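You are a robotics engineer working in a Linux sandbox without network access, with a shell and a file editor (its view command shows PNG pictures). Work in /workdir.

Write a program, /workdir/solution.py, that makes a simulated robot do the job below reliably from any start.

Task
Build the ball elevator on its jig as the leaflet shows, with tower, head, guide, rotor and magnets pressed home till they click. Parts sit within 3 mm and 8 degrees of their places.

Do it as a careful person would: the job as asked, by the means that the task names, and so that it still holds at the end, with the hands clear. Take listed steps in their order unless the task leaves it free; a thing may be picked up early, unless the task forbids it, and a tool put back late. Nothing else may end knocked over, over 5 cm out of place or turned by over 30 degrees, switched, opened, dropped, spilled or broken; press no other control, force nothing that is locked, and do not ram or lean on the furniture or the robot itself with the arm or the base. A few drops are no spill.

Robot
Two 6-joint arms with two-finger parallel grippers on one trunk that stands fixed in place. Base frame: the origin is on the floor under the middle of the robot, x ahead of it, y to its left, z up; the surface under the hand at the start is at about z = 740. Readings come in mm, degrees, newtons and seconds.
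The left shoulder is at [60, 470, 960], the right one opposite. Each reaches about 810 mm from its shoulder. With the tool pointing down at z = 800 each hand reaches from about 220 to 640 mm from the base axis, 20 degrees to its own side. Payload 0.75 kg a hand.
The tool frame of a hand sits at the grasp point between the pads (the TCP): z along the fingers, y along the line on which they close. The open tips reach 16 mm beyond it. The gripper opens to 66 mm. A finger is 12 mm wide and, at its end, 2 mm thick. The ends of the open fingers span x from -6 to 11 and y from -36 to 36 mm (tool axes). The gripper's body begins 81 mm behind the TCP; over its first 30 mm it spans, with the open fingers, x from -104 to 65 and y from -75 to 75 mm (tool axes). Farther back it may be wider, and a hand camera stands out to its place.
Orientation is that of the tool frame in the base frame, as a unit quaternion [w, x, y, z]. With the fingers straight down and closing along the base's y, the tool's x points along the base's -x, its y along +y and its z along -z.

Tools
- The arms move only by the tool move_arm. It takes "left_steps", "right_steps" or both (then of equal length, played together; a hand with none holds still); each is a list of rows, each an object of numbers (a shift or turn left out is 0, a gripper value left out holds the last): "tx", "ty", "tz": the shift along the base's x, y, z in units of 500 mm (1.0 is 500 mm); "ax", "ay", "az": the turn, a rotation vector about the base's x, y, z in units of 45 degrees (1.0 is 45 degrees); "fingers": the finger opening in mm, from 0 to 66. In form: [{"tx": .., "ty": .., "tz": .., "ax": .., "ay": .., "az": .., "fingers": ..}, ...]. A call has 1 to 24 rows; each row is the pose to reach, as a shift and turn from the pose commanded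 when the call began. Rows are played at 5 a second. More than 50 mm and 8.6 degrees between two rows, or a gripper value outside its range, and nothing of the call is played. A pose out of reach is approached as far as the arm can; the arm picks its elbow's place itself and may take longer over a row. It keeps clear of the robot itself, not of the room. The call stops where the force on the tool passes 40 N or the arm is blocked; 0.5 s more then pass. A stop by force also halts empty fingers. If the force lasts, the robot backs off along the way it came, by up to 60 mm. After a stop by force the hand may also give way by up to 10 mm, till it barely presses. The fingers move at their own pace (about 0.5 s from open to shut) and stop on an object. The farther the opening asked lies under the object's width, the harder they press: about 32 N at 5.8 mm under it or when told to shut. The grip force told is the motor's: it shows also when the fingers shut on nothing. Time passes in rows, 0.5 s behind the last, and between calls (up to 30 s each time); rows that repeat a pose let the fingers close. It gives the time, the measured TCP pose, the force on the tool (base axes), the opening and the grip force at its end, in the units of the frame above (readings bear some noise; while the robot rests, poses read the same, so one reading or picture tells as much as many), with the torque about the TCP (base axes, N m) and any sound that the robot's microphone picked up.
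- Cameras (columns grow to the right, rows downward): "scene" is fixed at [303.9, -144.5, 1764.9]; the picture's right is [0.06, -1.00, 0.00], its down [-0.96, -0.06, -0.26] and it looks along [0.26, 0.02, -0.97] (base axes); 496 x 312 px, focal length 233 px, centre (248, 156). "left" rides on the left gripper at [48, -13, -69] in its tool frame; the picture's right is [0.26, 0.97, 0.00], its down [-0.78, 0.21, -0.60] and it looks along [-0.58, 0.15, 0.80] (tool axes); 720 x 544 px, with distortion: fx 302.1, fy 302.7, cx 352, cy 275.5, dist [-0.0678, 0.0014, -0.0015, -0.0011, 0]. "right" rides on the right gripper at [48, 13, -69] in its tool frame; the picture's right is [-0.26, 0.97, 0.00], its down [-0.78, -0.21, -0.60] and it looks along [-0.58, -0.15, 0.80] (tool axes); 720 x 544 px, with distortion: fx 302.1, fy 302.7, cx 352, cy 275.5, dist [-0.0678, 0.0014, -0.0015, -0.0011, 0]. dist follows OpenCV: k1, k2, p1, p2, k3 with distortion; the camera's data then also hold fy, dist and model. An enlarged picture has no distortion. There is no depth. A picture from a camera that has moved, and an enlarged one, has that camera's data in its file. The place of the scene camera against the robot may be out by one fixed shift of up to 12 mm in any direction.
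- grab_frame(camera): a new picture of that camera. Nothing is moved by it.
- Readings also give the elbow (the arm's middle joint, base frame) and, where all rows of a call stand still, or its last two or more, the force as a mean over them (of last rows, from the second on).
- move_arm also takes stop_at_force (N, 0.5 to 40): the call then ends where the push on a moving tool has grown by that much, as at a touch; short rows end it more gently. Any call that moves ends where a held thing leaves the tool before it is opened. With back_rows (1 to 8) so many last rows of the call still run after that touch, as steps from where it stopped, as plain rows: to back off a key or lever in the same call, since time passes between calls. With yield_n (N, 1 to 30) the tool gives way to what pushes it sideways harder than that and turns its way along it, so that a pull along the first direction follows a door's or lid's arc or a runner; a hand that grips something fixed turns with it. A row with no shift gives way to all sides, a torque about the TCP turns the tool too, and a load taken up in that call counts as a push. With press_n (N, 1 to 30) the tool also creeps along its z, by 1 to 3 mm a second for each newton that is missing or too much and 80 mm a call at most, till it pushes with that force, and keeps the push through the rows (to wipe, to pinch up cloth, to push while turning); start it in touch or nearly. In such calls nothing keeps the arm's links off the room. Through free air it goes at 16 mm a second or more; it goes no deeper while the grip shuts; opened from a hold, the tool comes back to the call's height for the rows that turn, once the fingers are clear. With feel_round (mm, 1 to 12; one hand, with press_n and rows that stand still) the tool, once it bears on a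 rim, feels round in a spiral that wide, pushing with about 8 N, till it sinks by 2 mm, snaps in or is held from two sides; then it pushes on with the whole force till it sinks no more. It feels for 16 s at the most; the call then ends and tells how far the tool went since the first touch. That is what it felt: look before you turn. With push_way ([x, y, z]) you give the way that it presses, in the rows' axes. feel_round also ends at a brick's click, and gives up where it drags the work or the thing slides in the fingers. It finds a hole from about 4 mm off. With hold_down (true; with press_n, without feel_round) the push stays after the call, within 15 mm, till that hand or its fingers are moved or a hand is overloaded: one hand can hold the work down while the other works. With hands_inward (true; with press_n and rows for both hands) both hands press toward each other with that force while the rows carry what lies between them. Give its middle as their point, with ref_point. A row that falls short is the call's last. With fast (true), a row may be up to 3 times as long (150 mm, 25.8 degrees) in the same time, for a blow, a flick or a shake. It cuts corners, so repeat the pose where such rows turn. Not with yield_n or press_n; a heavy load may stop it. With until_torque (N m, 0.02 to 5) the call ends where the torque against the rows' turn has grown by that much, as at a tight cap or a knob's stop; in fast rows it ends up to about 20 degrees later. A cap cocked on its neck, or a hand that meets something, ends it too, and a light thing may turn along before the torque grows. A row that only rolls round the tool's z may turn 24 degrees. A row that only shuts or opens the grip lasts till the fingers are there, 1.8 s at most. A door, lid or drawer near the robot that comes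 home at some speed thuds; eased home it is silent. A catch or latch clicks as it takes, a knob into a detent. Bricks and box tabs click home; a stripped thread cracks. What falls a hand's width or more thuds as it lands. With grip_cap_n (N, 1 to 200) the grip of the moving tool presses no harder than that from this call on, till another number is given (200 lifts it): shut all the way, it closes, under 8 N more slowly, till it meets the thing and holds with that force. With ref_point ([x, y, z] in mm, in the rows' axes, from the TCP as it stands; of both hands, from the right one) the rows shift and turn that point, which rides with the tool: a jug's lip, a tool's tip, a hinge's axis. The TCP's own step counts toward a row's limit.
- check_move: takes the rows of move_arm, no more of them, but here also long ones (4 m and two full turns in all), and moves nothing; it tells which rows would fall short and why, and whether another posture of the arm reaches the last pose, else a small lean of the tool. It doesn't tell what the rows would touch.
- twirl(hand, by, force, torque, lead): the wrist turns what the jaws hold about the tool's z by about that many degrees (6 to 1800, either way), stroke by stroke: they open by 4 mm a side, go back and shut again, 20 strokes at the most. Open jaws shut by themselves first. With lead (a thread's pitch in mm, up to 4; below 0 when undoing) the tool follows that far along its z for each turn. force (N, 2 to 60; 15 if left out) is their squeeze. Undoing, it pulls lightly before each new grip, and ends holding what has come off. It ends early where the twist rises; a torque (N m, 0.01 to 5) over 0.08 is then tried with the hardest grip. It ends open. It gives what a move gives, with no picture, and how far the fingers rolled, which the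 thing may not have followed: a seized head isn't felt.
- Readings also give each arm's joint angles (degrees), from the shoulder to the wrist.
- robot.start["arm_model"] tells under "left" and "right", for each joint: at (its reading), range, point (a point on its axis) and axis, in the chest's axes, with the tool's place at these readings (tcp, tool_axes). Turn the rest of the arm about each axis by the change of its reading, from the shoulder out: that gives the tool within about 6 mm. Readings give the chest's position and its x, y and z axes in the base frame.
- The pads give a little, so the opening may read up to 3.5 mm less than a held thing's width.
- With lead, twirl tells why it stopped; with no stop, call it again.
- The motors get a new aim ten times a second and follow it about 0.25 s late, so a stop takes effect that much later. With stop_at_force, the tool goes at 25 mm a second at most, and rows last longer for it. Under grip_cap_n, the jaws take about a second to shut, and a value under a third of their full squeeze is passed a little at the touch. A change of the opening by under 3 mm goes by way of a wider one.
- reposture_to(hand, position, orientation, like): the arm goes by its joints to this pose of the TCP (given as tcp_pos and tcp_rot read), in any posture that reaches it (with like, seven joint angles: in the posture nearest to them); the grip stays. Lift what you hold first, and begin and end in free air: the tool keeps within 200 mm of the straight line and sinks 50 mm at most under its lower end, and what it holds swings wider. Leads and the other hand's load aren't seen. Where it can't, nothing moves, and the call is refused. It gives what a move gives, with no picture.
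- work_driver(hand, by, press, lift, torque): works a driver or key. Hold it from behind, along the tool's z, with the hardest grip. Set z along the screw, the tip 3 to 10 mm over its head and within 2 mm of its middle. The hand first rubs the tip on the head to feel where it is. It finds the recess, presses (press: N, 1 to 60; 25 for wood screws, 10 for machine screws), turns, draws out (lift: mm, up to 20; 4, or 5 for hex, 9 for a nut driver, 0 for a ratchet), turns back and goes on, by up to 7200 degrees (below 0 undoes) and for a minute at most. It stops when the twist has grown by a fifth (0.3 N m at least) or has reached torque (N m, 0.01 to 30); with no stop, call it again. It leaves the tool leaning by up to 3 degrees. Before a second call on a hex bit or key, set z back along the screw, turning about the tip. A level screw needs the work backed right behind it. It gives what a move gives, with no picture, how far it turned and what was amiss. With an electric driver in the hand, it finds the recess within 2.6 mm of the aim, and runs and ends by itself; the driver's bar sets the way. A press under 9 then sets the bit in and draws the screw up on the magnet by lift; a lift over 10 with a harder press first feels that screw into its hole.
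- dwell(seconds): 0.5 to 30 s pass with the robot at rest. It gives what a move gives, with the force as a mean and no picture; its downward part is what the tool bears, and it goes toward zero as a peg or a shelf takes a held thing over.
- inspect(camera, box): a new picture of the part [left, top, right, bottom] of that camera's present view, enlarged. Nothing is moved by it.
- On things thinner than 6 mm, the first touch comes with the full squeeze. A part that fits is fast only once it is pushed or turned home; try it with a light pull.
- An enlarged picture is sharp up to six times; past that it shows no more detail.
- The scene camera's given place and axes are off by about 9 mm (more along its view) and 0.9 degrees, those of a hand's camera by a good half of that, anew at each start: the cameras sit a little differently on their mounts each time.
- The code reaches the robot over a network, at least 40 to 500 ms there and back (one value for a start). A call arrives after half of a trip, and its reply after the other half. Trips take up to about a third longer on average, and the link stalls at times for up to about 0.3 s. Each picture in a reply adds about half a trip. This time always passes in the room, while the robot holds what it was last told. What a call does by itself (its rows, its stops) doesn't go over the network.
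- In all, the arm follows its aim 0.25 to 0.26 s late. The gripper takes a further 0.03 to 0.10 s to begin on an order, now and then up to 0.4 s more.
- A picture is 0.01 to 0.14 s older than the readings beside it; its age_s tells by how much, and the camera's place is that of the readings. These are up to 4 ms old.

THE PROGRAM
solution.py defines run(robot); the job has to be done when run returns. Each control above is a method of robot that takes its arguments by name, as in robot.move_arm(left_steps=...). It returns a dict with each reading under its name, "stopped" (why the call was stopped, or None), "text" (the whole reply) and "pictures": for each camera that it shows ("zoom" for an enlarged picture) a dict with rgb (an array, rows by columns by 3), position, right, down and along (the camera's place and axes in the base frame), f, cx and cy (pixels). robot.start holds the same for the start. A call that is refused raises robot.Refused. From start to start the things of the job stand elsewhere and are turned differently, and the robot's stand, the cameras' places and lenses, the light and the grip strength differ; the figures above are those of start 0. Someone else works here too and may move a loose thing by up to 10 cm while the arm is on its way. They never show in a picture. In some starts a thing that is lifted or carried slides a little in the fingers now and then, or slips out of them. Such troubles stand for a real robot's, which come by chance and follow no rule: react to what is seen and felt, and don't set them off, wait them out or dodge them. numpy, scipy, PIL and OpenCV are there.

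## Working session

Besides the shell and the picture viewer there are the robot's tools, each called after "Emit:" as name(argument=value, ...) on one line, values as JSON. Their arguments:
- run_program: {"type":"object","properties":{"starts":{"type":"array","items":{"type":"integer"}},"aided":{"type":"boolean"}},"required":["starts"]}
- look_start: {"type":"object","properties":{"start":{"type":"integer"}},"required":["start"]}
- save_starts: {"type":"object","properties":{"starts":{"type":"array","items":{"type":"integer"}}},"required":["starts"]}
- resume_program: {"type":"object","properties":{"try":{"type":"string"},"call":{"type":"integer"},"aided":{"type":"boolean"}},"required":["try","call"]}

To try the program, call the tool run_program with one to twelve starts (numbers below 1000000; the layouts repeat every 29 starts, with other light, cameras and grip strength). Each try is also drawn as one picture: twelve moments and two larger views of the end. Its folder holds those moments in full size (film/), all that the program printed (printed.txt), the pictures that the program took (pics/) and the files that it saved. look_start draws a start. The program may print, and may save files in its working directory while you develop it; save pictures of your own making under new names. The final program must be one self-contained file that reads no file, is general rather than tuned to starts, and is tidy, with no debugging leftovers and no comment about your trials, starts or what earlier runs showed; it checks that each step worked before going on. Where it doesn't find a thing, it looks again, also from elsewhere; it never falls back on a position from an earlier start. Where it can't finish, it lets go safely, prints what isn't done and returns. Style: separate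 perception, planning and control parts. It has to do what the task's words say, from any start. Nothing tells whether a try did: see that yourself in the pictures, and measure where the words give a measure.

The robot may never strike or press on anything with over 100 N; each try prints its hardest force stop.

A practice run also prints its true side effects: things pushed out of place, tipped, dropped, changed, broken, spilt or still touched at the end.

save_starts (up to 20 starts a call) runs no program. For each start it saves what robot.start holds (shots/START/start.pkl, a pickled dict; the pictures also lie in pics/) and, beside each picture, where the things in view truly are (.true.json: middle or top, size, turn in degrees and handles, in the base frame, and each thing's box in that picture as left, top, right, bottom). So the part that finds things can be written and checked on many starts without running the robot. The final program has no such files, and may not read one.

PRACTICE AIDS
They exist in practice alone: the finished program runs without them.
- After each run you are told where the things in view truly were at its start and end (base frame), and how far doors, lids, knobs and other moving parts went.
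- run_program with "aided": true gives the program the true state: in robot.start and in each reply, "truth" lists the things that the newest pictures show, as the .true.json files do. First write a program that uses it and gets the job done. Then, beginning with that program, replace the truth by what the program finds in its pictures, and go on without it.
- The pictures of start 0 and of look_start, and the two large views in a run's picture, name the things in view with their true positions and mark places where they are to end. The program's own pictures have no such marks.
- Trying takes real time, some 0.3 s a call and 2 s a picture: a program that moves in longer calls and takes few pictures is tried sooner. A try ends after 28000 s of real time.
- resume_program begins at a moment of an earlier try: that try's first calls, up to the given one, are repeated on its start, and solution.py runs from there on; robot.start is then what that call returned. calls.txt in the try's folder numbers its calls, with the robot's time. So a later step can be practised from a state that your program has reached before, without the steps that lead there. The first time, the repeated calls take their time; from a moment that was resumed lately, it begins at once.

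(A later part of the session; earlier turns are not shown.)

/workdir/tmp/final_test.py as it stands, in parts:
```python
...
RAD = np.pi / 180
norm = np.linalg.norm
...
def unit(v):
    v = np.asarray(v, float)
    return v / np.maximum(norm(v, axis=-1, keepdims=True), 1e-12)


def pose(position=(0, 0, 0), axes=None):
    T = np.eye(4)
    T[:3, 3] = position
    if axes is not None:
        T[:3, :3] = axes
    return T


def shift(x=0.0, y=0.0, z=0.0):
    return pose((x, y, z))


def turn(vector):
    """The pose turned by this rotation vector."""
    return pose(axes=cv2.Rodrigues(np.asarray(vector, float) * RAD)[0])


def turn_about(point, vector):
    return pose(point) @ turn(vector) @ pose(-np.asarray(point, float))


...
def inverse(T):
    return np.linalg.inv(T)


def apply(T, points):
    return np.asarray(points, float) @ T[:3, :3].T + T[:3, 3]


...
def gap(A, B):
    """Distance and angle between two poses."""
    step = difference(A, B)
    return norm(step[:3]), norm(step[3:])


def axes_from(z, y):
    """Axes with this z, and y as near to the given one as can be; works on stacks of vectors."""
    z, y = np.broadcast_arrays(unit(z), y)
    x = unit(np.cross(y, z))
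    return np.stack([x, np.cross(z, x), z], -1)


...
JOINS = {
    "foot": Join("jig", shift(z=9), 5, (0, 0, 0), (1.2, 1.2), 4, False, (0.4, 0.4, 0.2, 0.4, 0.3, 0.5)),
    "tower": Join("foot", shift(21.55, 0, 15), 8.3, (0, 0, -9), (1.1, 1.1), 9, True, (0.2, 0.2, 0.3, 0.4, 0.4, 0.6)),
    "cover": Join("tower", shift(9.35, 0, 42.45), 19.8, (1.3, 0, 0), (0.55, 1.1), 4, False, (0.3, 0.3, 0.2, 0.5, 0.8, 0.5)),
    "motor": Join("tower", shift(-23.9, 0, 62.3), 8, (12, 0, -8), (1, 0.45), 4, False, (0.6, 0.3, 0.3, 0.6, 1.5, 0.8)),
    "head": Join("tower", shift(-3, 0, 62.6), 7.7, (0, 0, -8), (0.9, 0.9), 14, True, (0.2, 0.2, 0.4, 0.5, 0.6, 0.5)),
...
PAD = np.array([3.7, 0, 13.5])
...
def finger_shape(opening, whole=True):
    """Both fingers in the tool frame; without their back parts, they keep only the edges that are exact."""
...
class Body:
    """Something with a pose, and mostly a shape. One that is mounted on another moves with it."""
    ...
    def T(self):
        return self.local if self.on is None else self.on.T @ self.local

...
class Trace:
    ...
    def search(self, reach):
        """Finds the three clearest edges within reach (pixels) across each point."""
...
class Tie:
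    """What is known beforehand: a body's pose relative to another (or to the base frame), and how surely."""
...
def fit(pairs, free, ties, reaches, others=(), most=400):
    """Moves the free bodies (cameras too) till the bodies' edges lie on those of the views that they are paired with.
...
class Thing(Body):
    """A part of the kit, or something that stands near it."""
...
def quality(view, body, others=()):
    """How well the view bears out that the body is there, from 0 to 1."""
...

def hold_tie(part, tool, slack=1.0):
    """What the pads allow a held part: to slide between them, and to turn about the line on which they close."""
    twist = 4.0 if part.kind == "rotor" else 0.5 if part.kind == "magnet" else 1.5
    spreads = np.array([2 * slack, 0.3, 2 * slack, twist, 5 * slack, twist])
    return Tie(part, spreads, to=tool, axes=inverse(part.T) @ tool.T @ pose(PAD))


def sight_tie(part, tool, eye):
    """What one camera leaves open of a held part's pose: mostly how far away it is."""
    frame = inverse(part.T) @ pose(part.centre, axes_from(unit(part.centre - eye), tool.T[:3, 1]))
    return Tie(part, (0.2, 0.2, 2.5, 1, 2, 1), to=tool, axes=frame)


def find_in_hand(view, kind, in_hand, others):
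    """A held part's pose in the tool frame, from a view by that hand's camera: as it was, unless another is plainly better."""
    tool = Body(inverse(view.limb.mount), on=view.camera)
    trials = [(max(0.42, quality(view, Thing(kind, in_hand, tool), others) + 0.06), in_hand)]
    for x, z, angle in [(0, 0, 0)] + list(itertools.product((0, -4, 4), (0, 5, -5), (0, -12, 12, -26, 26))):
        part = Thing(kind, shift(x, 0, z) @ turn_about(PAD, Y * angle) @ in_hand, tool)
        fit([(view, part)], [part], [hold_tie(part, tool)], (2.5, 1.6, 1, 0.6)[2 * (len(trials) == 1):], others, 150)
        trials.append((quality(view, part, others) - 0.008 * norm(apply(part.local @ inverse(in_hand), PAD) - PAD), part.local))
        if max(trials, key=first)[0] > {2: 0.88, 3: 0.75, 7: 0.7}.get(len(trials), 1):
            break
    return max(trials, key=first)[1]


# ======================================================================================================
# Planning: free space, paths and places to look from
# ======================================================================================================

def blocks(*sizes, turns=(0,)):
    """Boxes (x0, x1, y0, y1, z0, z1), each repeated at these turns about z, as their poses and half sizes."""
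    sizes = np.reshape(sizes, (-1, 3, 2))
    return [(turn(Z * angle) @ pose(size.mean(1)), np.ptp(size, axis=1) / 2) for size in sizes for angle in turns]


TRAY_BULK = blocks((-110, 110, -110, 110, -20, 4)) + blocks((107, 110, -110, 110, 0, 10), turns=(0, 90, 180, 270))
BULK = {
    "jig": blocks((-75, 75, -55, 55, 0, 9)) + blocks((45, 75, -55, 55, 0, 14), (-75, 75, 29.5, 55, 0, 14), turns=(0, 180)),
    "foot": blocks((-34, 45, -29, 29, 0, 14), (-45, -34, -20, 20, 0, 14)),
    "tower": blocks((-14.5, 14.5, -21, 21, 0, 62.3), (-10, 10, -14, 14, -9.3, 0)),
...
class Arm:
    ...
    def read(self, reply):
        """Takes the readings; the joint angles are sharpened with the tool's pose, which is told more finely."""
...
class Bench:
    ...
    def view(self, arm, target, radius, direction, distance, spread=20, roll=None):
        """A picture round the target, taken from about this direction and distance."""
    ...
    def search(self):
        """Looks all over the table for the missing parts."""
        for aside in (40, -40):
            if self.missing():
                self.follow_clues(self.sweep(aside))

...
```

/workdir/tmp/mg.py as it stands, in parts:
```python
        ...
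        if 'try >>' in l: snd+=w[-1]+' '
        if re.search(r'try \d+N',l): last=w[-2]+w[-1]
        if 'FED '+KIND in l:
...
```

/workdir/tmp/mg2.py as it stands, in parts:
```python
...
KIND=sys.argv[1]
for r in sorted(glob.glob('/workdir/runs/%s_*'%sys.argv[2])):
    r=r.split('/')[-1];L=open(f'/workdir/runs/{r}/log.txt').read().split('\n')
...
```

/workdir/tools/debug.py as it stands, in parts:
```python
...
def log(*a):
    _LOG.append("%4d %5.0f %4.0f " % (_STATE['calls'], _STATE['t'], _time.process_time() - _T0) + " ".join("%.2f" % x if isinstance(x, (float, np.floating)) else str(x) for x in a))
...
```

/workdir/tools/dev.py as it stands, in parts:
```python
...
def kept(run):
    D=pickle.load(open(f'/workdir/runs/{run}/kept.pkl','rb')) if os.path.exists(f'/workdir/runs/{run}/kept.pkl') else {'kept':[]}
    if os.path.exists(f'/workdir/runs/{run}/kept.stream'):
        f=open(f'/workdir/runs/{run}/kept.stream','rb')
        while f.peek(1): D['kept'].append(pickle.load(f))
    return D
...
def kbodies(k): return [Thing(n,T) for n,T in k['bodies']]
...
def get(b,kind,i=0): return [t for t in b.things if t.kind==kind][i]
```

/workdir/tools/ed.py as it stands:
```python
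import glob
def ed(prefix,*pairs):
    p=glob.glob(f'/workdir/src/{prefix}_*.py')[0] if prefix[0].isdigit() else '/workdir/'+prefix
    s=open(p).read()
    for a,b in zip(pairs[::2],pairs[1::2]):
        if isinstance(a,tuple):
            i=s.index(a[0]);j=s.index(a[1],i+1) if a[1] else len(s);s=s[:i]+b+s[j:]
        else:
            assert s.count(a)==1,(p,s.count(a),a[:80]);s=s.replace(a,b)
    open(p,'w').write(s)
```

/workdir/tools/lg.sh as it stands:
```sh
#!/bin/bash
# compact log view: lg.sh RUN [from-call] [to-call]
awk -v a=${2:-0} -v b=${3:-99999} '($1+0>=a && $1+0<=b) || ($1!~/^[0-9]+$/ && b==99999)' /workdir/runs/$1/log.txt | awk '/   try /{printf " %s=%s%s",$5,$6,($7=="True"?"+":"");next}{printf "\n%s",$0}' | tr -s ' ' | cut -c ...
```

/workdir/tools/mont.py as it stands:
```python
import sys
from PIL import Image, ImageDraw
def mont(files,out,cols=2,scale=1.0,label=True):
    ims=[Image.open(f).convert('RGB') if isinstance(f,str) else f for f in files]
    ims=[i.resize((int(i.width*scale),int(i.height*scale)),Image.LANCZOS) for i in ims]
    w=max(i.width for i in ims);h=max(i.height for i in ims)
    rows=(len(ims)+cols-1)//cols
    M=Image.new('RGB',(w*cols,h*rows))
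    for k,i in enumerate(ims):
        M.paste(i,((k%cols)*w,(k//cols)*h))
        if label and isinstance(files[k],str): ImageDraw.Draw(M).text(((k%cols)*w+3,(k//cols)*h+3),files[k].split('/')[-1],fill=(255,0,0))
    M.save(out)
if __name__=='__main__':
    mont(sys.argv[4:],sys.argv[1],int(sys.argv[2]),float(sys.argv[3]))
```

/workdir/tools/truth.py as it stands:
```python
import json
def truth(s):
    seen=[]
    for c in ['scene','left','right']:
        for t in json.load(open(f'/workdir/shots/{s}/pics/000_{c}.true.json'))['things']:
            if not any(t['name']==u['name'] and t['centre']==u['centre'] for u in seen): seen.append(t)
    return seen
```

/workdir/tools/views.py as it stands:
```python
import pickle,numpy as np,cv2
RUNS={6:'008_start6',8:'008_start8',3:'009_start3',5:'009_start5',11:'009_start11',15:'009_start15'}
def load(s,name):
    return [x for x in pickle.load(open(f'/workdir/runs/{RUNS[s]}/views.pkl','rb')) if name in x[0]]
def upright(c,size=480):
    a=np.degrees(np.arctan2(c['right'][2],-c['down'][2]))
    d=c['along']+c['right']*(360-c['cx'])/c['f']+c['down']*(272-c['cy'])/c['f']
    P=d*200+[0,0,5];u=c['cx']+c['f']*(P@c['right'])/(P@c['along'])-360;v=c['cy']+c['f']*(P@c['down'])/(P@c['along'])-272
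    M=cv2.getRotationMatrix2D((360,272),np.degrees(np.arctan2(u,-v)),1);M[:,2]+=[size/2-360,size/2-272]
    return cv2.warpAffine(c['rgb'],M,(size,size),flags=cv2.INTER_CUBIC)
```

```bash
cd /workdir && for r in runs/04[56]_*; do s=$(grep "try >>" $r/log.txt | grep -o SNAP | wc -l); p=$(grep "try >>" $r/log.txt | grep -o POP | wc -l); echo $r $s $p $((s-p)) $(tail -1 $r/printed.txt | cut -c1-110); done
```

```text
runs/045_start10 6 4 2 ['3 magnet not in', "the rotor wasn't heard to click", "the guide wasn't heard to click", "the tower wasn't he
runs/045_start11 7 4 3 ['3 magnet not in', "the rotor wasn't heard to click", "the guide wasn't heard to click", "the head wasn't hea
runs/045_start13 6 0 6 ['1 magnet not in'] 0 setbacks; cpu 269 MB 305 real 2854
runs/045_start14 7 0 7 [] 5 setbacks; cpu 183 MB 382 real 2270
runs/045_start15 6 1 5 ['2 magnet not in'] 5 setbacks; cpu 305 MB 297 real 3130
runs/045_start17 7 0 7 ['2 magnet not in'] 2 setbacks; cpu 228 MB 286 real 2870
runs/045_start18 2 0 2 ['1 guide not in', '1 rotor not in', '3 magnet not in'] 11 setbacks; cpu 142 MB 214 real 2235
runs/045_start3 8 2 6 ['1 magnet not in'] 2 setbacks; cpu 225 MB 277 real 2995
runs/045_start4 0 0 0 ['1 foot not in', '1 tower not in', '1 cover not in', '1 motor not in', '1 head not in', '1 guide not in', '1
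runs/045_start6 9 5 4 ['2 magnet not in', "the guide wasn't heard to click"] 3 setbacks; cpu 237 MB 272 real 2904
runs/045_start8 15 8 7 [] 1 setbacks; cpu 202 MB 295 real 2720
runs/045_start9 12 8 4 ['2 magnet not in', "the rotor wasn't heard to click", "the guide wasn't heard to click", "the magnet wasn't h
runs/046_start1 10 3 7 [] 0 setbacks; cpu 154 MB 214 real 1795
runs/046_start10 8 2 6 ['1 rotor not in', '3 magnet not in'] 7 setbacks; cpu 221 MB 215 real 2777
runs/046_start11 12 7 5 ['1 cover not in', '1 rotor not in', '3 magnet not in', 'the head is out of its seat'] 5 setbacks; cpu 234 MB
runs/046_start13 8 1 7 [] 0 setbacks; cpu 179 MB 270 real 1824
runs/046_start15 7 0 7 [] 0 setbacks; cpu 118 MB 213 real 1396
runs/046_start16 12 7 5 [] 1 setbacks; cpu 168 MB 212 real 1987
runs/046_start18 7 0 7 [] 4 setbacks; cpu 181 MB 245 real 1718
runs/046_start2 13 7 6 [] 1 setbacks; cpu 166 MB 238 real 1979
runs/046_start3 9 2 7 [] 1 setbacks; cpu 154 MB 224 real 1797
runs/046_start4 12 6 6 ['3 magnet not in'] 6 setbacks; cpu 293 MB 260 real 2727
runs/046_start6 14 13 1 ['1 rotor not in', '3 magnet not in'] 2 setbacks; cpu 220 MB 260 real 2779
runs/046_start9 15 12 3 ['2 magnet not in', 'the head is out of its seat'] 6 setbacks; cpu 243 MB 301 real 2721
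```

```bash
cd /workdir && cat > tmp/hs.py <<'E'
import glob,re,pickle,collections
C=collections.Counter()
for r in sorted(glob.glob('/workdir/runs/04[3-6]_*')):
    try: calls={int(l.split()[0].strip(':.')):l for l in open(r+'/calls.txt') if l.split()[0].strip(':.').isdigit()}
    except Exception as e: continue
    for l in open(r+'/log.txt'):
        if 'try >>' in l:
            n=int(l.split()[0]);nm=lambda n:re.search(r'move_arm|inspect|dwell|grab|$',calls.get(n,''))[0]
            C[nm(n-1),nm(n),l.split()[-1]]+=1
print(C)
E
python3 tmp/hs.py; sed -n 700,702p runs/046_start16/calls.txt | cut -c1-200; ls runs/046_start16 | grep -v state_; W=200 tools/lg.sh 046_start16 675 760; W=200 tools/lg.sh 046_start2 790 840
```

```text
Counter({('move_arm', 'move_arm', 'SNAP'): 199, ('move_arm', 'move_arm', 'POP'): 76, ('inspect', 'move_arm', 'POP'): 9, ('inspect', 'move_arm', 'SNAP'): 5, ('move_arm', 'move_arm', 'POP,SNAP'): 4, ('move_arm', 'move_arm', 'SNAP,SNAP'): 2, ('move_arm', 'move_arm', 'THUD'): 1, ('inspect', 'move_arm', 'THUD'): 1, ('move_arm', 'move_arm', 'SNAP,POP'): 1, ('inspect', 'move_arm', 'POP,POP'): 1})
700 1238.9 s move_arm
701 1240.0 s move_arm
702 1241.8 s move_arm
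calls.txt
film
film.png
kept.pkl
kept.stream
log.txt
moves.pkl
pics
printed.txt
solution.py

 676 1214 110 gripped head 39.20 40.15 [ 1.18 -0.02 -0.69 -0.29 0.09 0.04] q=89/87
 680 1215 111 line up 0.82 [ 0.1 0.5 -0.4] t=-.5,-.0,-.0 e=.1,-.5,-.6 e=-.0,-.1,-2.4 0N=2.4/0.6/0.1 0N=1.4/0.4/0.1 0N=0.9/0.8/0.2 0N=0.5/0.8/0.2 >>=POP,SNAP 2N=-0.6/0.9/0.4 q=97/97
 692 1228 111 line up 0.77 [-0.1 0.4 -0.5] 
 692 1228 111 FED magnet [-0.1 -0. 0. 0.3 -0.2 0.6] 5 1 >>=POP 0N=0.2/1.0/0.1 q=97/97
 697 1232 112 line up 0.76 [-0.3 0.5 -0.3] 
 697 1232 112 FED magnet [-0.1 -0. 0.2 0.4 -0.2 0.6] 5 2
 703 1244 112 SETBACK a catch has let go
 703 1244 112 SAVED 703 jig=0.92/0.68 jig=0.99/0.58 jig=0.97/0.65 jig=0.98/0.60 jig=0.98/0.66
 714 1272 114 jig at [478.56 -2.02] -89.60
 724 1296 118 audit 3 mot -1 z-0.1 0.1/1 rot 99 z0.1 0.1/0 cov 90 z0.1 0.1/1 gui 92 z-0.0 0.5/0 tow 79 z-0.0 0.2/1 mag 92 z0.1 1.1/4 foo 86 z-0.0 0.4/1 hea 86 z0.2 0.3/0
 724 1296 118 SAVED 724
 724 1296 118 PRESS head [1.32 1.28]
 728 1305 119 line up 0.89 [1.1 1.4 0.5] t=-1.4,-.0,2.2 t=1.9,.7,-1.6 t=.4,.4,-.5
 734 1314 119 line up 0.89 [0.9 1.3 0.5] t=-.5,.7,-.3
 738 1322 120 gripped head 39.20 40.15 [ 0.63 0.52 0.4 -0.39 0.2 0.04] 0N=0.1/1.1 2N=0.1/1.0 4N=0.0/1.0 7N=0.0/0.9 11N=0.0/0.6 15N=0.0/0.1 16N=-0.1/0.1
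 754 1346 121 audit 3 mot -1 z0.0 0.1/1 rot 91 z0.1 0.1/0 cov 86 z0.0 0.7/1 gui 79 z-0.7 0.9/2 tow 65 z-0.2 0.2/1 mag 71 z0.2 0.6/6 foo 91 z0.3 0.6/1 hea 75 z0.3 0.4/0
 754 1346 121 SAVED 754
 754 1346 122 PRESS magnet [2.38 inf]
 754 1346 122 STEADY head 1.37 [-0.5 0. -0.87] [-3. 4. 51.5]
 759 1357 123 line up 0.89 [0.6 0.4 0.7] 

 q=96/94
 793 1347 106 line up 0.84 [-0.2 0.3 -0.7] t=-1.5,.7,.5 t=-.4,.4,.5 e=-.0,.2,-.6 e=.0,.5,-3.0 0N=2.7/0.4/-0.0 >>=SNAP 0N=1.5/0.6/0.1 >>=POP q=97/96
 803 1359 106 line up 0.79 [-0.4 0.2 -0.9] 
 803 1359 106 FED magnet [-0.1 0.2 -0.4 -0.1 0.1 0.7] 6 2 >>=POP 0N=-0.7/1.6/0.6 q=98/98
 808 1363 107 line up 0.81 [-0.4 0.4 -0.7] 
 808 1363 107 FED magnet [-0.4 0.3 -0.4 0.5 1.6 0.3] 6 3 >>=SNAP
 814 1374 107 SETBACK a catch has let go
 814 1374 107 SAVED 814 jig=0.97/0.64 jig=0.97/0.70 jig=0.96/0.57 jig=0.95/0.62 jig=0.98/0.66
 825 1402 109 jig at [ 362.72 -111.61] -53.59
 835 1425 113 audit 4 mot -1 z-0.2 0.3/3 rot 94 z0.1 0.2/0 gui 88 z-0.1 0.3/1 cov 93 z0.1 0.5/0 foo 85 z-0.3 0.5/0 mag 64 z0.2 1.0/6 tow 80 z0.1 0.1/0 hea 83 z0.6 0.6/1
 835 1425 113 SAVED 835
 835 1425 113 PRESS head [1.38 1.15]
 839 1435 114 line up 0.88 [0.4 0.3 0.4] 
```

```bash
cd /workdir && diff -rq src tmp/src_046; cat > tmp/e47.py <<'E'
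exec(open('/workdir/tools/ed.py').read())
ed('40', ('def hold_tie(', None), '''def hold_tie(part, tool, slack=1.0):
    """What the pads allow a held part: to slide between them, and to turn about the line on which they close."""
    twist, swivel = {"rotor": (4, 5), "magnet": (0.5, 1)}.get(part.kind, (1.5, 5))
    spreads = np.array([2 * slack, 0.3, 2 * slack, twist, swivel * slack, twist])
    return Tie(part, spreads, to=tool, axes=inverse(part.T) @ tool.T @ pose(PAD))


def sight_tie(part, tool, eye, spreads):
    """Ties a held part with spreads along and about these axes: across the line of sight, the tool's y, that line."""
    frame = inverse(part.T) @ pose(part.centre, axes_from(unit(part.centre - eye), tool.T[:3, 1]))
    return Tie(part, spreads, to=tool, axes=frame)


def depth_tie(part, tool, eye):
    """What one camera leaves open of a held part's pose: mostly how far away it is."""
    return sight_tie(part, tool, eye, (0.2, 0.2, 1, 0.5, 0.5, 0.5) if part.kind == "magnet" else (0.2, 0.2, 2.5, 1, 2, 1))


def find_in_hand(view, kind, in_hand, others):
    """A held part's pose in the tool frame, from a view by that hand's camera: as it was, unless another is plainly better.

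    A magnet is too small to show how far away it is or how it leans; both are taken to have stayed as long as that fits.
    """
    tool = Body(inverse(view.limb.mount), on=view.camera)
    if kind == "magnet":
        trials = []
        for reaches in ((1, 0.6), (2.5, 1.6, 1, 0.6)):
            part = Thing(kind, in_hand, tool)
            fit([(view, part)], [part], [sight_tie(part, tool, view.eye, (1, 0.3, 0.2, 0.3, 0.3, 0.3))], reaches, others, 150)
            trials.append((quality(view, part, others) - 0.02 * gap(part.local, in_hand)[0], part.local))
        log("   try q", "%d" % (100 * max(trials, key=first)[0]))
        if max(trials, key=first)[0] > 0.65:
            return max(trials, key=first)[1]
    trials = [(max(0.42, quality(view, Thing(kind, in_hand, tool), others) + 0.06), in_hand)]
    for x, z, angle in [(0, 0, 0)] + list(itertools.product((0, -4, 4), (0, 5, -5), (0, -12, 12, -26, 26))):
        part = Thing(kind, shift(x, 0, z) @ turn_about(PAD, Y * angle) @ in_hand, tool)
        fit([(view, part)], [part], [hold_tie(part, tool)], (2.5, 1.6, 1, 0.6)[2 * (len(trials) == 1):], others, 150)
        trials.append((quality(view, part, others) - 0.008 * norm(apply(part.local @ inverse(in_hand), PAD) - PAD), part.local))
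        if max(trials, key=first)[0] > {2: 0.88, 3: 0.75, 7: 0.7}.get(len(trials), 1):
            break
    log("   try q", "%d/%d" % (100 * trials[0][0] - 6, 100 * max(trials[1:], key=first)[0]))
    return max(trials, key=first)[1]
''')
E
python3 tmp/e47.py; ls tmp/*.py | tr '\n' ' '; cat tmp/ih.py; cat tools/mock.py
```

```text
tmp/au.py tmp/cl.py tmp/cl2.py tmp/e.py tmp/e1.py tmp/e2.py tmp/e3.py tmp/e4.py tmp/e47.py tmp/ee.py tmp/f1.py tmp/f2.py tmp/f3.py tmp/f4.py tmp/final.py tmp/final_test.py tmp/gl.py tmp/h1.py tmp/hs.py tmp/hz.py tmp/ih.py tmp/lu.py tmp/mg.py tmp/mg2.py tmp/mv.py tmp/nf.py tmp/pops.py tmp/pp.py tmp/resume.py tmp/rg.py tmp/seats.py tmp/site.py tmp/snd.py tmp/t.py tmp/t2.py tmp/v.py tmp/z.py exec(open('/workdir/tools/dev.py').read())
import re
out=[]
for r in sorted(glob.glob('/workdir/runs/04[56]_*')):
    r=r.split('/')[-1];L=open(f'/workdir/runs/{r}/log.txt').read().split('\n')
    if not any('FED magnet' in l for l in L): continue
    K=[k for k in kept(r)['kept'] if k['tag'] in('line','hold')]
    picks=[int(l.split()[0]) for l in L if 'gripped magnet' in l and l.split()[6]=='10']+[9999]
    for a,b in zip(picks,picks[1:]):
        hs=[k for k in K if k['tag']=='hold' and a<k['call']<b and k['bodies'][0][0]=='magnet']
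        if not hs: continue
        ih=lambda k:inverse(k['screens'][0][0])@k['bodies'][-1][1]
        prior=ih(hs[0]);lg=[l for l in L if l.split()[:1]==[str(hs[0]['call'])] and 'hold magnet' in l]
        if lg:
            d=np.array([float(x) for x in re.findall(r'-?\d+\.\d*',lg[0])[1:7]]);prior=inverse(nudged(pose(PAD),d)@pose(-PAD))@prior
        ob=[l for l in L if 'line up' in l and 'ma2=' in l and l.count('[')==2 and a<int(l.split()[0])<b]
        item=dict(run=r,prior=prior,holds=hs,obs=None)
        if ob:
            c=int(ob[0].split()[0]);ks=[k for k in K if k['tag']=='line' and k['call']==c];item['obs']=ih(ks[0]);item['lines']=ks
            bef=ih([h for h in hs if h['call']<=c][-1]);s=int(re.findall(r'ma2=(\d+)',ob[0])[-1]);item['sup']=s
            f=lambda T:'%5.1f%5.1f%5.1f'%tuple(difference(prior,T)[[0,2,4]])
            print('%-6s%5d app%5.2f'%(r[2:].replace('_start',':'),a,inverse(prior)[0,2]),'|',f(bef),'|',f(item['obs']),s)
        out.append(item)
pickle.dump(out,open('tmp/ih.pkl','wb'))
# smoke test of the job's logic with ideal arms and no vision:  mock.py RUN CALL [deaf]
exec(open('/workdir/tools/dev.py').read())
import traceback
_STATE={'calls':0}
def save(*a): pass
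def log(*a):
    if not str(a[0]).startswith('   ') or a[0] in os.environ.get('SHOW','').split(','): print(_STATE['calls'],*["%.2f"%x if isinstance(x,(float,np.floating)) else x for x in a],flush=True)
j=state(sys.argv[1],sys.argv[2]);deaf=len(sys.argv)>3
if not hasattr(j,'reckoned'): j.reckoned=(0,0)
j.shunned={kind: np.zeros((2, len(grasps(kind).costs))) for kind in PARTS}
class R: 
    class Refused(Exception): pass
STICK*=0;DRAG*=0;STIFFNESS*=1e3;Arm.learn=lambda *a:None
for a in j.arms: a.stick*=0
j.rig.robot=R;done=set(j.built)
def play(self,moves,fingers=None,**o):
    _STATE['calls']+=1
    for arm,aims in moves.items():
        arm.aim=np.array(aims[-1]);r=arm.aim
        for _ in range(3): r=arm.aim+SAG*arm.limb.loads(r)
        lag=STICK+DRAG*np.abs(arm.limb.loads(r))
        arm.reading=np.clip(arm.reading,r-lag,r+lag)
        if fingers is not None: arm.opening=fingers if fingers>0 else W.get(arm,0) if (arm.held or arm.clasped) else 0
        p=arm.held
        if p and p not in done and JOINS[p.kind].clicks:
            for k,h,s in j.open_steps():
                if k==p.kind and norm((arm.tool@arm.in_hand-h.T@s)[:3,3])<2: done.add(p);self.snaps+=not(deaf and k!='magnet')
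Rig.play=play;W={}
_seize=Fitter.seize
def seize(self,arm,part,twist,grasp,width): W[arm]=max(0,width-1);return _seize(self,arm,part,twist,grasp,width)
Fitter.seize=seize
Fitter.line_up=lambda *a,**k:None;Fitter.check_hold=lambda *a:None;Fitter.glance=lambda s,a,p,T:T
Rig.look=lambda *a,**k:None;Bench.pinpoint=lambda s,t:setattr(t,'local',at_rest(t.kind,t.T,s.things)[0]) or True;Bench.locate_jig=lambda s:None
def fit_elevator(views,built,caught):
    for p in built[1:]: p.local=p.seat
    return {p:.9 for p in built}
def find_in_seat(*a): return None
j.rig.pops+=deaf;j.pressed.clear()
try: j.build()
except Exception: traceback.print_exc()
print(j.shortcomings())
```

```bash
cd /workdir && export OMP_NUM_THREADS=1; cat > tmp/jam.py <<'E'
exec(open('/workdir/tools/dev.py').read())
import re
for r in sorted(glob.glob('/workdir/runs/%s_*'%sys.argv[1])):
    r=r.split('/')[-1];L=open(f'/workdir/runs/{r}/log.txt').read().split('\n')
    if not any('FED magnet' in l for l in L): continue
    K=[k for k in kept(r)['kept'] if k['tag']=='line'];s='';new=0
    for l in L:
        w=l.split()
        if 'PICK' in l or 'STEADY' in l: s='';c0=None
        if 'PICK' in l: new=1
        if 'try >>' in l: s+=w[-1]+' '
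        if ('try e ' in l or re.search(r'try \d+N',l)) and c0 is None: c0=int(w[0])
        if re.search(r'try \d+N',l): last=w[-2]+w[-1]
        if 'FED magnet' in l and new and c0:
            new=0
            d=[float(x) for x in re.findall(r'-?\d+\.\d*',l)[:6]]
            k=[k for k in K if k['call']<=c0][-1];B=kbodies(k);m=B[-1];ro=[b for b in B if b.kind=='rotor'][0]
            S=min((ro.T@turn(Z*a)@JOINS['magnet'].seat for a in(0,120,240)),key=lambda S:norm(S[:3,3]-m.T[:3,3]))
            tool=inverse(m.T)@k['screens'][0][0]
            pts=apply(tool,finger_shape(9).skin);near=norm(pts[:,:2],axis=1)<8.5
            ax=(inverse(S)@m.T)[:2,2]/RAD
            print(r[2:].replace('_start',':'),w[0],'lo' if m.T[2,3]<800 else 'up','h%.1f'%d[2],'gap%.1f'%(pts[near,2].min()-6.65),'zz%.2f'%tool[2,2],'tilt%.0f,%.0f'%tuple(ax),'after',d[:2],d[3:5],last,s)
        if 'FED' in l: s=''
E
timeout 500 python3 tmp/jam.py '04[56]'
```

```text
Traceback (most recent call last):
  File "/workdir/tmp/jam.py", line 12, in <module>
    if ('try e ' in l or re.search(r'try \d+N',l)) and c0 is None: c0=int(w[0])
                                                       ^^
NameError: name 'c0' is not defined
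```

```bash
cd /workdir && export OMP_NUM_THREADS=1; sed -i "s/s='';new=0/s='';new=0;c0=None/" tmp/jam.py; timeout 500 python3 tmp/jam.py '04[56]'
```

```text
5:10 899 lo h-0.3 gap1.2 zz-0.86 tilt5,3 after [-0.1, 0.4] [0.7, 0.8] 3N-1.1/0.9/0.2 SNAP 
5:10 959 up h7.6 gap2.1 zz-0.94 tilt0,-0 after [-1.3, -0.3] [1.4, -13.3] 3N-1.1/0.9/0.2 
5:10 1210 lo h5.0 gap1.0 zz-0.91 tilt2,2 after [-0.3, 0.3] [0.2, 0.1] 20N-0.6/0.5 POP 
5:10 1469 lo h5.9 gap1.7 zz-0.77 tilt-0,3 after [1.6, 0.1] [0.5, -18.2] 8N-1.7/0.2 
5:11 1155 lo h0.7 gap1.9 zz-0.87 tilt0,-0 after [-0.6, 0.1] [1.4, 6.2] 4N-3.7/1.9/0.2 
5:13 920 lo h-2.4 gap1.4 zz-0.87 tilt1,0 after [-0.6, 0.0] [0.5, -0.5] 1N-3.2/0.3/0.1 
5:13 1088 up h6.1 gap4.3 zz-0.98 tilt-1,0 after [-0.8, -0.2] [1.4, -1.6] 20N-1.3/0.4 
5:13 1223 up h5.6 gap2.0 zz-0.77 tilt0,0 after [-0.3, -0.3] [-0.6, 0.2] 4N-3.1/2.1/0.3 
5:14 1007 lo h-3.8 gap1.9 zz-0.87 tilt0,1 after [-0.6, 1.3] [3.1, 0.6] 4N-1.6/1.2/0.1 SNAP 
5:14 1080 up h-0.2 gap2.3 zz-0.94 tilt1,-0 after [0.4, -0.1] [-1.6, -3.3] 2N-1.4/0.9/-0.2 SNAP 
5:14 1176 up h-0.0 gap4.0 zz-1.00 tilt-1,-1 after [-0.0, 0.0] [-1.7, -2.0] 0N-1.5/1.0/0.1 SNAP 
5:15 628 lo h-1.3 gap2.1 zz-0.87 tilt1,-1 after [-0.2, 0.0] [-0.8, 0.6] 2N-1.0/0.5/0.1 SNAP 
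5:15 704 up h5.8 gap3.5 zz-0.98 tilt-1,-0 after [0.2, -0.5] [0.6, -1.9] 2N-1.0/0.5/0.1 
5:15 1161 up h6.1 gap3.4 zz-0.98 tilt-0,0 after [0.1, -0.5] [2.0, -0.3] 5N-2.1/0.9/0.1 
5:15 1283 up h11.9 gap1.5 zz-0.18 tilt-0,0 after [-2.3, -1.8] [0.9, 50.4] 2N5.3/0.7 
5:15 1407 up h5.9 gap0.3 zz-0.18 tilt-0,0 after [-1.1, -1.2] [-1.6, 8.6] 5N-0.4/0.3/0.2 
5:17 702 lo h-1.2 gap4.1 zz-0.87 tilt-1,2 after [-0.1, 0.4] [0.1, 0.3] 2N-1.1/0.5/0.1 SNAP 
5:17 799 up h5.4 gap3.0 zz-0.98 tilt-1,-0 after [0.6, -0.1] [-1.1, -0.3] 6N-0.7/0.9/0.2 
5:17 922 up h0.1 gap3.8 zz-0.87 tilt-3,-2 after [0.3, 0.2] [1.0, -1.6] 2N-1.9/0.2/-0.1 SNAP 
5:3 789 lo h1.0 gap6.2 zz-0.88 tilt-3,5 after [-0.6, 0.6] [-1.9, 1.8] 4N-2.8/1.4/0.0 
5:3 857 up h6.8 gap3.4 zz-0.98 tilt3,2 after [0.2, -1.2] [4.0, -3.6] 2N0.8/2.1/0.0 
5:3 1263 up h-0.2 gap4.4 zz-0.98 tilt-1,0 after [0.3, 0.0] [1.1, -1.6] 3N-1.6/1.0/0.1 SNAP 
5:6 1326 lo h8.8 gap1.4 zz-0.88 tilt-4,-1 after [1.0, 0.5] [-0.6, 2.4] 2N5.9/0.5 
5:8 762 lo h0.5 gap2.8 zz-0.77 tilt4,1 after [0.1, -0.0] [0.4, -0.2] 2N1.0/1.2/0.2 SNAP 
5:8 817 up h6.0 gap2.4 zz-0.87 tilt0,0 after [-1.0, -0.3] [-0.9, 0.5] 2N1.0/1.2/0.2 
5:8 932 up h-0.4 gap6.4 zz-1.00 tilt-1,1 after [0.1, -0.0] [2.4, -1.4] 0N-1.6/0.2/0.4 SNAP 
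5:9 861 lo h-1.4 gap2.5 zz-0.87 tilt0,1 after [0.0, 0.7] [-0.6, -0.8] 0N-0.5/0.4/-0.0 SNAP 
5:9 929 up h0.5 gap1.6 zz-0.50 tilt-0,-2 after [0.2, 0.3] [2.0, -3.0] 4N-2.1/1.2/-0.1 
6:1 916 lo h0.3 gap3.2 zz-0.87 tilt1,-1 after [-0.3, -0.1] [-0.3, 1.2] 2N-0.6/1.0/0.2 SNAP 
6:1 987 up h-5.2 gap12.3 zz-1.00 tilt-1,0 after [2.8, 1.0] [1.4, -2.8] 0N-4.2/0.8/0.2 
6:1 1095 up h0.8 gap4.0 zz-0.99 tilt-0,-0 after [-0.1, 0.2] [2.4, -3.7] 2N-3.0/1.3/0.2 SNAP 
6:10 687 lo h0.7 gap1.2 zz-0.94 tilt-9,0 after [-2.0, -0.3] [-0.7, 1.5] 3N-0.5/1.9/0.3 
6:10 826 lo h-0.1 gap2.5 zz-0.76 tilt1,0 after [-0.1, -0.0] [-0.2, 0.0] 0N-0.5/0.8/0.3 SNAP 
6:10 894 up h-0.6 gap1.9 zz-0.94 tilt0,-1 after [0.2, 0.1] [1.3, 3.7] 1N-3.3/0.7/0.4 SNAP 
6:10 962 up h3.5 gap6.7 zz-0.99 tilt0,-1 after [-5.6, -0.8] [2.4, 19.1] 2N-3.2/1.0/0.3 SNAP 
6:11 750 lo h0.1 gap2.3 zz-0.87 tilt0,-1 after [-0.1, 0.4] [1.2, -0.1] 2N-0.5/0.6/0.1 SNAP 
6:11 819 up h-0.8 gap6.0 zz-0.98 tilt0,-2 after [0.1, 0.1] [-1.2, 0.6] 0N-0.7/0.5/0.4 SNAP 
6:11 894 up h0.5 gap0.7 zz-0.53 tilt1,-2 after [-0.1, -0.5] [-4.8, 1.8] 3N-4.2/1.5/0.1 POP 
6:11 1161 up h6.6 gap2.8 zz-0.98 tilt-4,-2 after [-1.5, -0.4] [-0.2, 0.2] 16N-1.3/0.3 POP SNAP 
6:11 1296 up h6.0 gap4.0 zz-0.98 tilt-3,0 after [0.0, -1.7] [-0.1, 0.0] 16N-1.4/0.3 
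6:13 856 lo h-0.4 gap2.8 zz-0.86 tilt1,-1 after [-0.1, -0.3] [-0.9, -0.1] 0N-1.0/0.4/0.5 POP SNAP,SNAP 
6:13 925 up h-0.4 gap2.6 zz-0.94 tilt1,0 after [-0.1, -0.3] [2.9, 1.6] 0N-3.3/1.1/0.1 SNAP 
6:13 992 up h0.0 gap0.9 zz-0.77 tilt-1,0 after [-0.7, 0.1] [0.7, 2.7] 0N-2.7/2.0/0.2 SNAP 
6:15 659 lo h0.4 gap1.9 zz-0.76 tilt-2,0 after [-0.0, -0.4] [-1.0, 1.2] 2N-1.9/0.7/0.1 SNAP 
6:15 726 up h-0.4 gap6.6 zz-0.98 tilt-0,-0 after [0.3, -0.0] [-1.4, -2.6] 1N-2.8/1.3/1.0 SNAP 
6:15 794 up h-0.2 gap4.3 zz-0.98 tilt-1,-0 after [0.1, -0.0] [2.3, -1.0] 2N-1.8/0.7/0.2 SNAP 
6:16 692 lo h0.0 gap4.2 zz-0.86 tilt0,1 after [-0.1, -0.0] [0.3, -0.2] 2N-0.6/0.9/0.4 POP,SNAP 
6:16 1015 up h-0.1 gap5.2 zz-0.99 tilt-0,1 after [0.0, 0.2] [-1.8, -1.6] 0N-1.8/0.8/0.1 SNAP 
6:16 1084 up h0.3 gap4.0 zz-0.86 tilt-1,-0 after [0.1, 0.1] [1.6, -1.0] 2N-1.8/1.0/0.1 SNAP 
6:18 597 lo h-0.6 gap2.3 zz-0.78 tilt1,-1 after [-0.1, 0.0] [0.7, -0.4] 2N-1.6/0.8/0.1 SNAP 
6:18 661 up h0.1 gap6.8 zz-0.94 tilt1,0 after [0.0, 0.0] [3.6, -2.3] 0N-2.9/1.3/0.2 SNAP 
6:18 914 up h-0.5 gap2.9 zz-0.87 tilt-1,-0 after [0.0, 0.1] [-2.1, 0.3] 2N-2.3/0.7/-0.3 SNAP 
6:2 803 lo h-0.4 gap1.4 zz-0.77 tilt0,-1 after [-0.1, 0.2] [-0.1, 0.1] 0N1.5/0.6/0.1 SNAP POP 
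6:2 1107 up h-0.1 gap3.6 zz-0.87 tilt0,-2 after [0.1, 0.2] [-0.2, -1.8] 0N-1.0/0.6/0.2 SNAP 
6:2 1177 up h-0.6 gap2.6 zz-0.94 tilt-0,1 after [0.3, 0.0] [-3.7, -0.1] 0N-3.1/1.1/0.1 SNAP 
6:3 702 lo h0.5 gap2.8 zz-0.86 tilt0,3 after [-0.2, 0.1] [0.2, 0.6] 2N-0.2/0.8/0.3 POP,SNAP 
6:3 878 up h-0.2 gap5.6 zz-0.98 tilt-0,-0 after [0.2, 0.0] [-2.5, -2.9] 1N-3.2/0.4/0.3 SNAP 
6:3 951 up h7.4 gap6.5 zz-0.99 tilt0,1 after [-2.6, -0.7] [4.9, -4.4] 3N-4.1/1.3/0.2 POP SNAP 
6:4 743 lo h1.0 gap2.3 zz-0.87 tilt-2,1 after [-3.6, 0.4] [0.1, 14.3] 3N-3.6/0.1/0.3 SNAP 
6:4 851 up h-0.4 gap3.6 zz-0.98 tilt1,-1 after [-6.6, 0.8] [5.4, 31.1] 2N-5.0/1.9/0.3 
6:4 1076 up h-6.1 gap3.0 zz-0.94 tilt2,-4 after [-1.0, -3.1] [-1.9, -6.2] 0N-5.8/1.8/0.3 
6:4 1331 lo h9.2 gap1.8 zz-0.87 tilt1,-1 after [0.0, -0.7] [-0.2, 0.1] 2N6.3/1.5 POP 
6:6 879 lo h-0.4 gap1.6 zz-0.86 tilt1,1 after [-0.2, -0.2] [0.6, -0.5] 2N-2.6/0.5/0.1 POP SNAP 
6:6 1137 up h-0.7 gap5.6 zz-0.98 tilt-0,-1 after [0.2, -0.2] [1.9, -1.4] 0N-3.9/1.2/0.2 SNAP 
6:6 1243 up h-2.7 gap9.3 zz-1.00 tilt-0,-0 after [1.8, -0.8] [-1.6, -3.0] 2N-4.4/1.0/-0.1 
6:9 852 lo h0.1 gap1.5 zz-0.87 tilt1,-0 after [-0.0, -0.0] [0.1, -0.2] 2N-0.8/0.6/0.2 POP,SNAP 
6:9 1097 up h0.1 gap2.3 zz-0.16 tilt-1,0 after [-0.3, -0.2] [0.6, 4.3] 2N-4.5/1.0/0.8 POP SNAP 
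```

```bash
cd /workdir && for a in 11:1155 13:920 15:700 3:789 9:929 17:799; do s=${a%:*}; c=${a#*:}; echo "== $s"; awk -v c=$c '$1>=c && $1<c+260 && ($4=="FED"||$4=="audit"||$4=="PRESS"||$4=="PICK"||$5==">>"||$4=="SETBACK")' runs/045_start$s/log.txt | sed -E 's/(mot|rot|cov|gui|tow|foo|hea) -?[0-9]+ z[^ ]+ [^ ]+//g; s/ +/ /g' | cut -d' ' -f2,5- | cut -c1-70 | head -16 | tr '\n' '|'; echo; done
```

```text
== 11
1965 magnet [-0.6 0.1 0.7 1.4 6.2 0.8] 4 0|1973 magnet [-1.2 0.3 -0.9 0.3 7.2 0.7] 4 0|1980 >> POP|1980 magnet [-1.1 0.5 0.4 3.1 9. 1.2] 4 1|2000 3 mag 14 z-1.3 1.4/6 |2032 3 mag 45 z-3.1 3.1/11 |2032 head [1.37 1.25]|2091 3 mag 20 z-3.9 3.9/17 |2131 3 mag 36 z-3.1 3.8/4 |2191 guide [2. 1.67]|2224 >> POP|2225 >> SNAP|2240 3 |2240 tower [ inf 1.46]|2282 3 |2282 rotor [2.67 6.03]|
== 13
920 FED magnet [-0.6 0. -2.4 0.5 -0.5 -0.4] 4 0|925 FED magnet [-1.2 0. -3.1 0.5 -0.4 -0.6] 4 0|930 FED magnet [-1.5 -0.1 -3.6 0.7 -0.4 -0.7] 4 0|941 audit 4 mag 32 z1.1 1.1/12 |959 audit 4 mag 44 z4.0 4.2/13 |959 PRESS head [1.28 1.15]|990 audit 4 mag 35 z-5.8 6.0/16 |1934 4 mag 44 z-6.3 6.8/31 |1934 magnet [inf inf]|1956 4 mag 38 z-5.8 6.0/16 |2011 4 mag 59 z-6.2 7.3/32 |2011 magnet [inf inf]|2033 4 mag 57 z-5.5 6.5/23 |2033 magnet [inf inf]|2042 4 mag 62 z-5.5 6.5/23 |2042 magnet right [-0.17 0. -0.98] [0. 1. 0.] 10|
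== 15
704 FED magnet [ 0.2 -0.5 5.8 0.6 -1.9 -0. ] 5 0|729 FED magnet [ 0.9 0.5 0.3 6.5 -7.2 0.1] 5 0|739 FED magnet [ 0.9 0.8 0.4 7.4 -8.3 -0.5] 5 0|749 FED magnet [ 0.9 0.8 0.5 8.6 -8.8 -1.5] 5 0|758 audit 5 mag 67 z-0.0 0.3/1 mag 18 z-3.4 3.4/2 |775 audit 5 mag 93 z0.1 0.8/4 mag 65 z-6.3 6.7/7 |775 PRESS rotor [2.6 inf]|820 audit 5 mag 65 z-0.1 0.1/1 mag 20 z-3.3 3.3/6 |836 audit 5 mag 95 z0.0 0.5/2 mag 77 z-7.5 7.5/3 |836 PRESS magnet [inf 8.2]|869 SETBACK the fingers missed the magnet|892 audit 5 mag 93 z-0.0 1.0/4 mag 78 z-4.1 4.9/1 |892 PRESS magnet [5.78 inf]|921 SETBACK the fingers missed the magnet|946 audit 5 mag 91 z-0.1 1.2/4 mag 41 z-3.8 4.0/7 |959 audit 5 mag 93 z0.1 0.8/3 mag 78 z-3.9 4.9/7 |
== 3
789 FED magnet [-0.6 0.6 1. -1.9 1.8 0.4] 4 0|791 try >> SNAP|795 FED magnet [-0.3 0.9 -0.2 1.6 1.1 0.4] 5 0|804 audit 5 mag 64 z0.1 0.2/0 |804 PICK magnet left [-0.17 0. -0.98] [0. 1. 0.] 10|857 FED magnet [ 0.2 -1.2 6.8 4. -3.6 1. ] 5 0|867 FED magnet [ 0.1 -0.6 5.9 1.4 -2.9 -0.2] 5 0|878 FED magnet [-0. -0.8 6.2 1.1 -3.4 0. ] 5 0|900 FED magnet [ 0.2 0.2 1. 3.4 -6.9 -0.9] 5 0|906 try >> POP|907 try >> SNAP|910 FED magnet [ 0.2 0.3 0.9 4.5 -9.1 -1.5] 6 1|912 try >> THUD|919 audit 5 mag 32 z5.6 6.1/6 mag 81 z-5.1 5.8/29 |936 audit 5 mag 59 z3.4 5.5/2 mag 71 z-6.1 6.9/32 |936 PRESS magnet [2.95 inf]|
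== 9
929 FED magnet [ 0.2 0.3 0.5 2. -3. -2.2] 6 1|938 FED magnet [ 0.1 0.4 0.3 2.4 -2.6 -3.1] 6 1|946 try >> POP|949 FED magnet [ 0.3 0.5 0.8 2.7 -2.1 -4.6] 6 2|958 audit 4 mag 55 z1.7 2.8/2 mag 75 z0.5 0.6/10 |958 PRESS magnet [3.47 inf]|999 audit 4 mag 73 z-0.0 0.1/1 mag -1 z-0.0 0.0/0 |999 PRESS head [1.33 1.23]|1633 4 mag 70 z-0.0 0.1/0 mag -1 z-0.0 0.0/0 |1633 rotor [2.56 inf]|1703 4 mag 74 z-0.0 0.1/0 mag 66 z1.2 1.3/10 |1703 magnet [3.32 inf]|1774 4 mag 55 z-0.2 0.3/1 mag 44 z-5.3 5.4/17 |1774 guide [1.6 1.43]|1798 >> POP|1799 >> SNAP|
== 17
799 FED magnet [ 0.6 -0.1 5.4 -1.1 -0.3 0.2] 5 0|811 FED magnet [ 1.1 -0.1 5.8 -0.7 -1.8 0.2] 5 0|821 FED magnet [ 0.6 0.1 5.4 -0.8 -2.8 0.3] 5 0|835 FED magnet [ 0.5 -0.5 5.5 -0.8 -1.6 -0.4] 5 0|850 try >> SNAP|854 FED magnet [ 0.4 -0.3 0. -1.9 -3. 0.4] 6 0|863 audit 6 mag 91 z-0.0 0.2/1 mag 77 z-0.1 0.1/1 |863 PICK magnet left [-0.5 0. -0.87] [0. 1. 0.] 10|918 try >> SNAP|922 FED magnet [ 0.3 0.2 0.1 1. -1.6 0. ] 7 0|931 audit 7 mag 51 z-0.1 0.1/1 mag 73 z-0.1 0.2/1 mag 67 z-0.2 0.3/1 |944 audit 7 mag 91 z0.2 1.2/8 mag 86 z-0.0 0.2/1 mag 86 z-0.1 0.5/2 |944 PRESS magnet [3.83 inf]|985 audit 7 mag 64 z0.1 0.2/1 mag 57 z0.3 1.3/7 mag 52 z-0.2 0.2/1 |985 PRESS head [1.32 1.27]|1963 7 mag 82 z-0.0 0.1/1 mag 64 z0.2 1.5/8 mag -1 z0.0 0.0/0 |
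```

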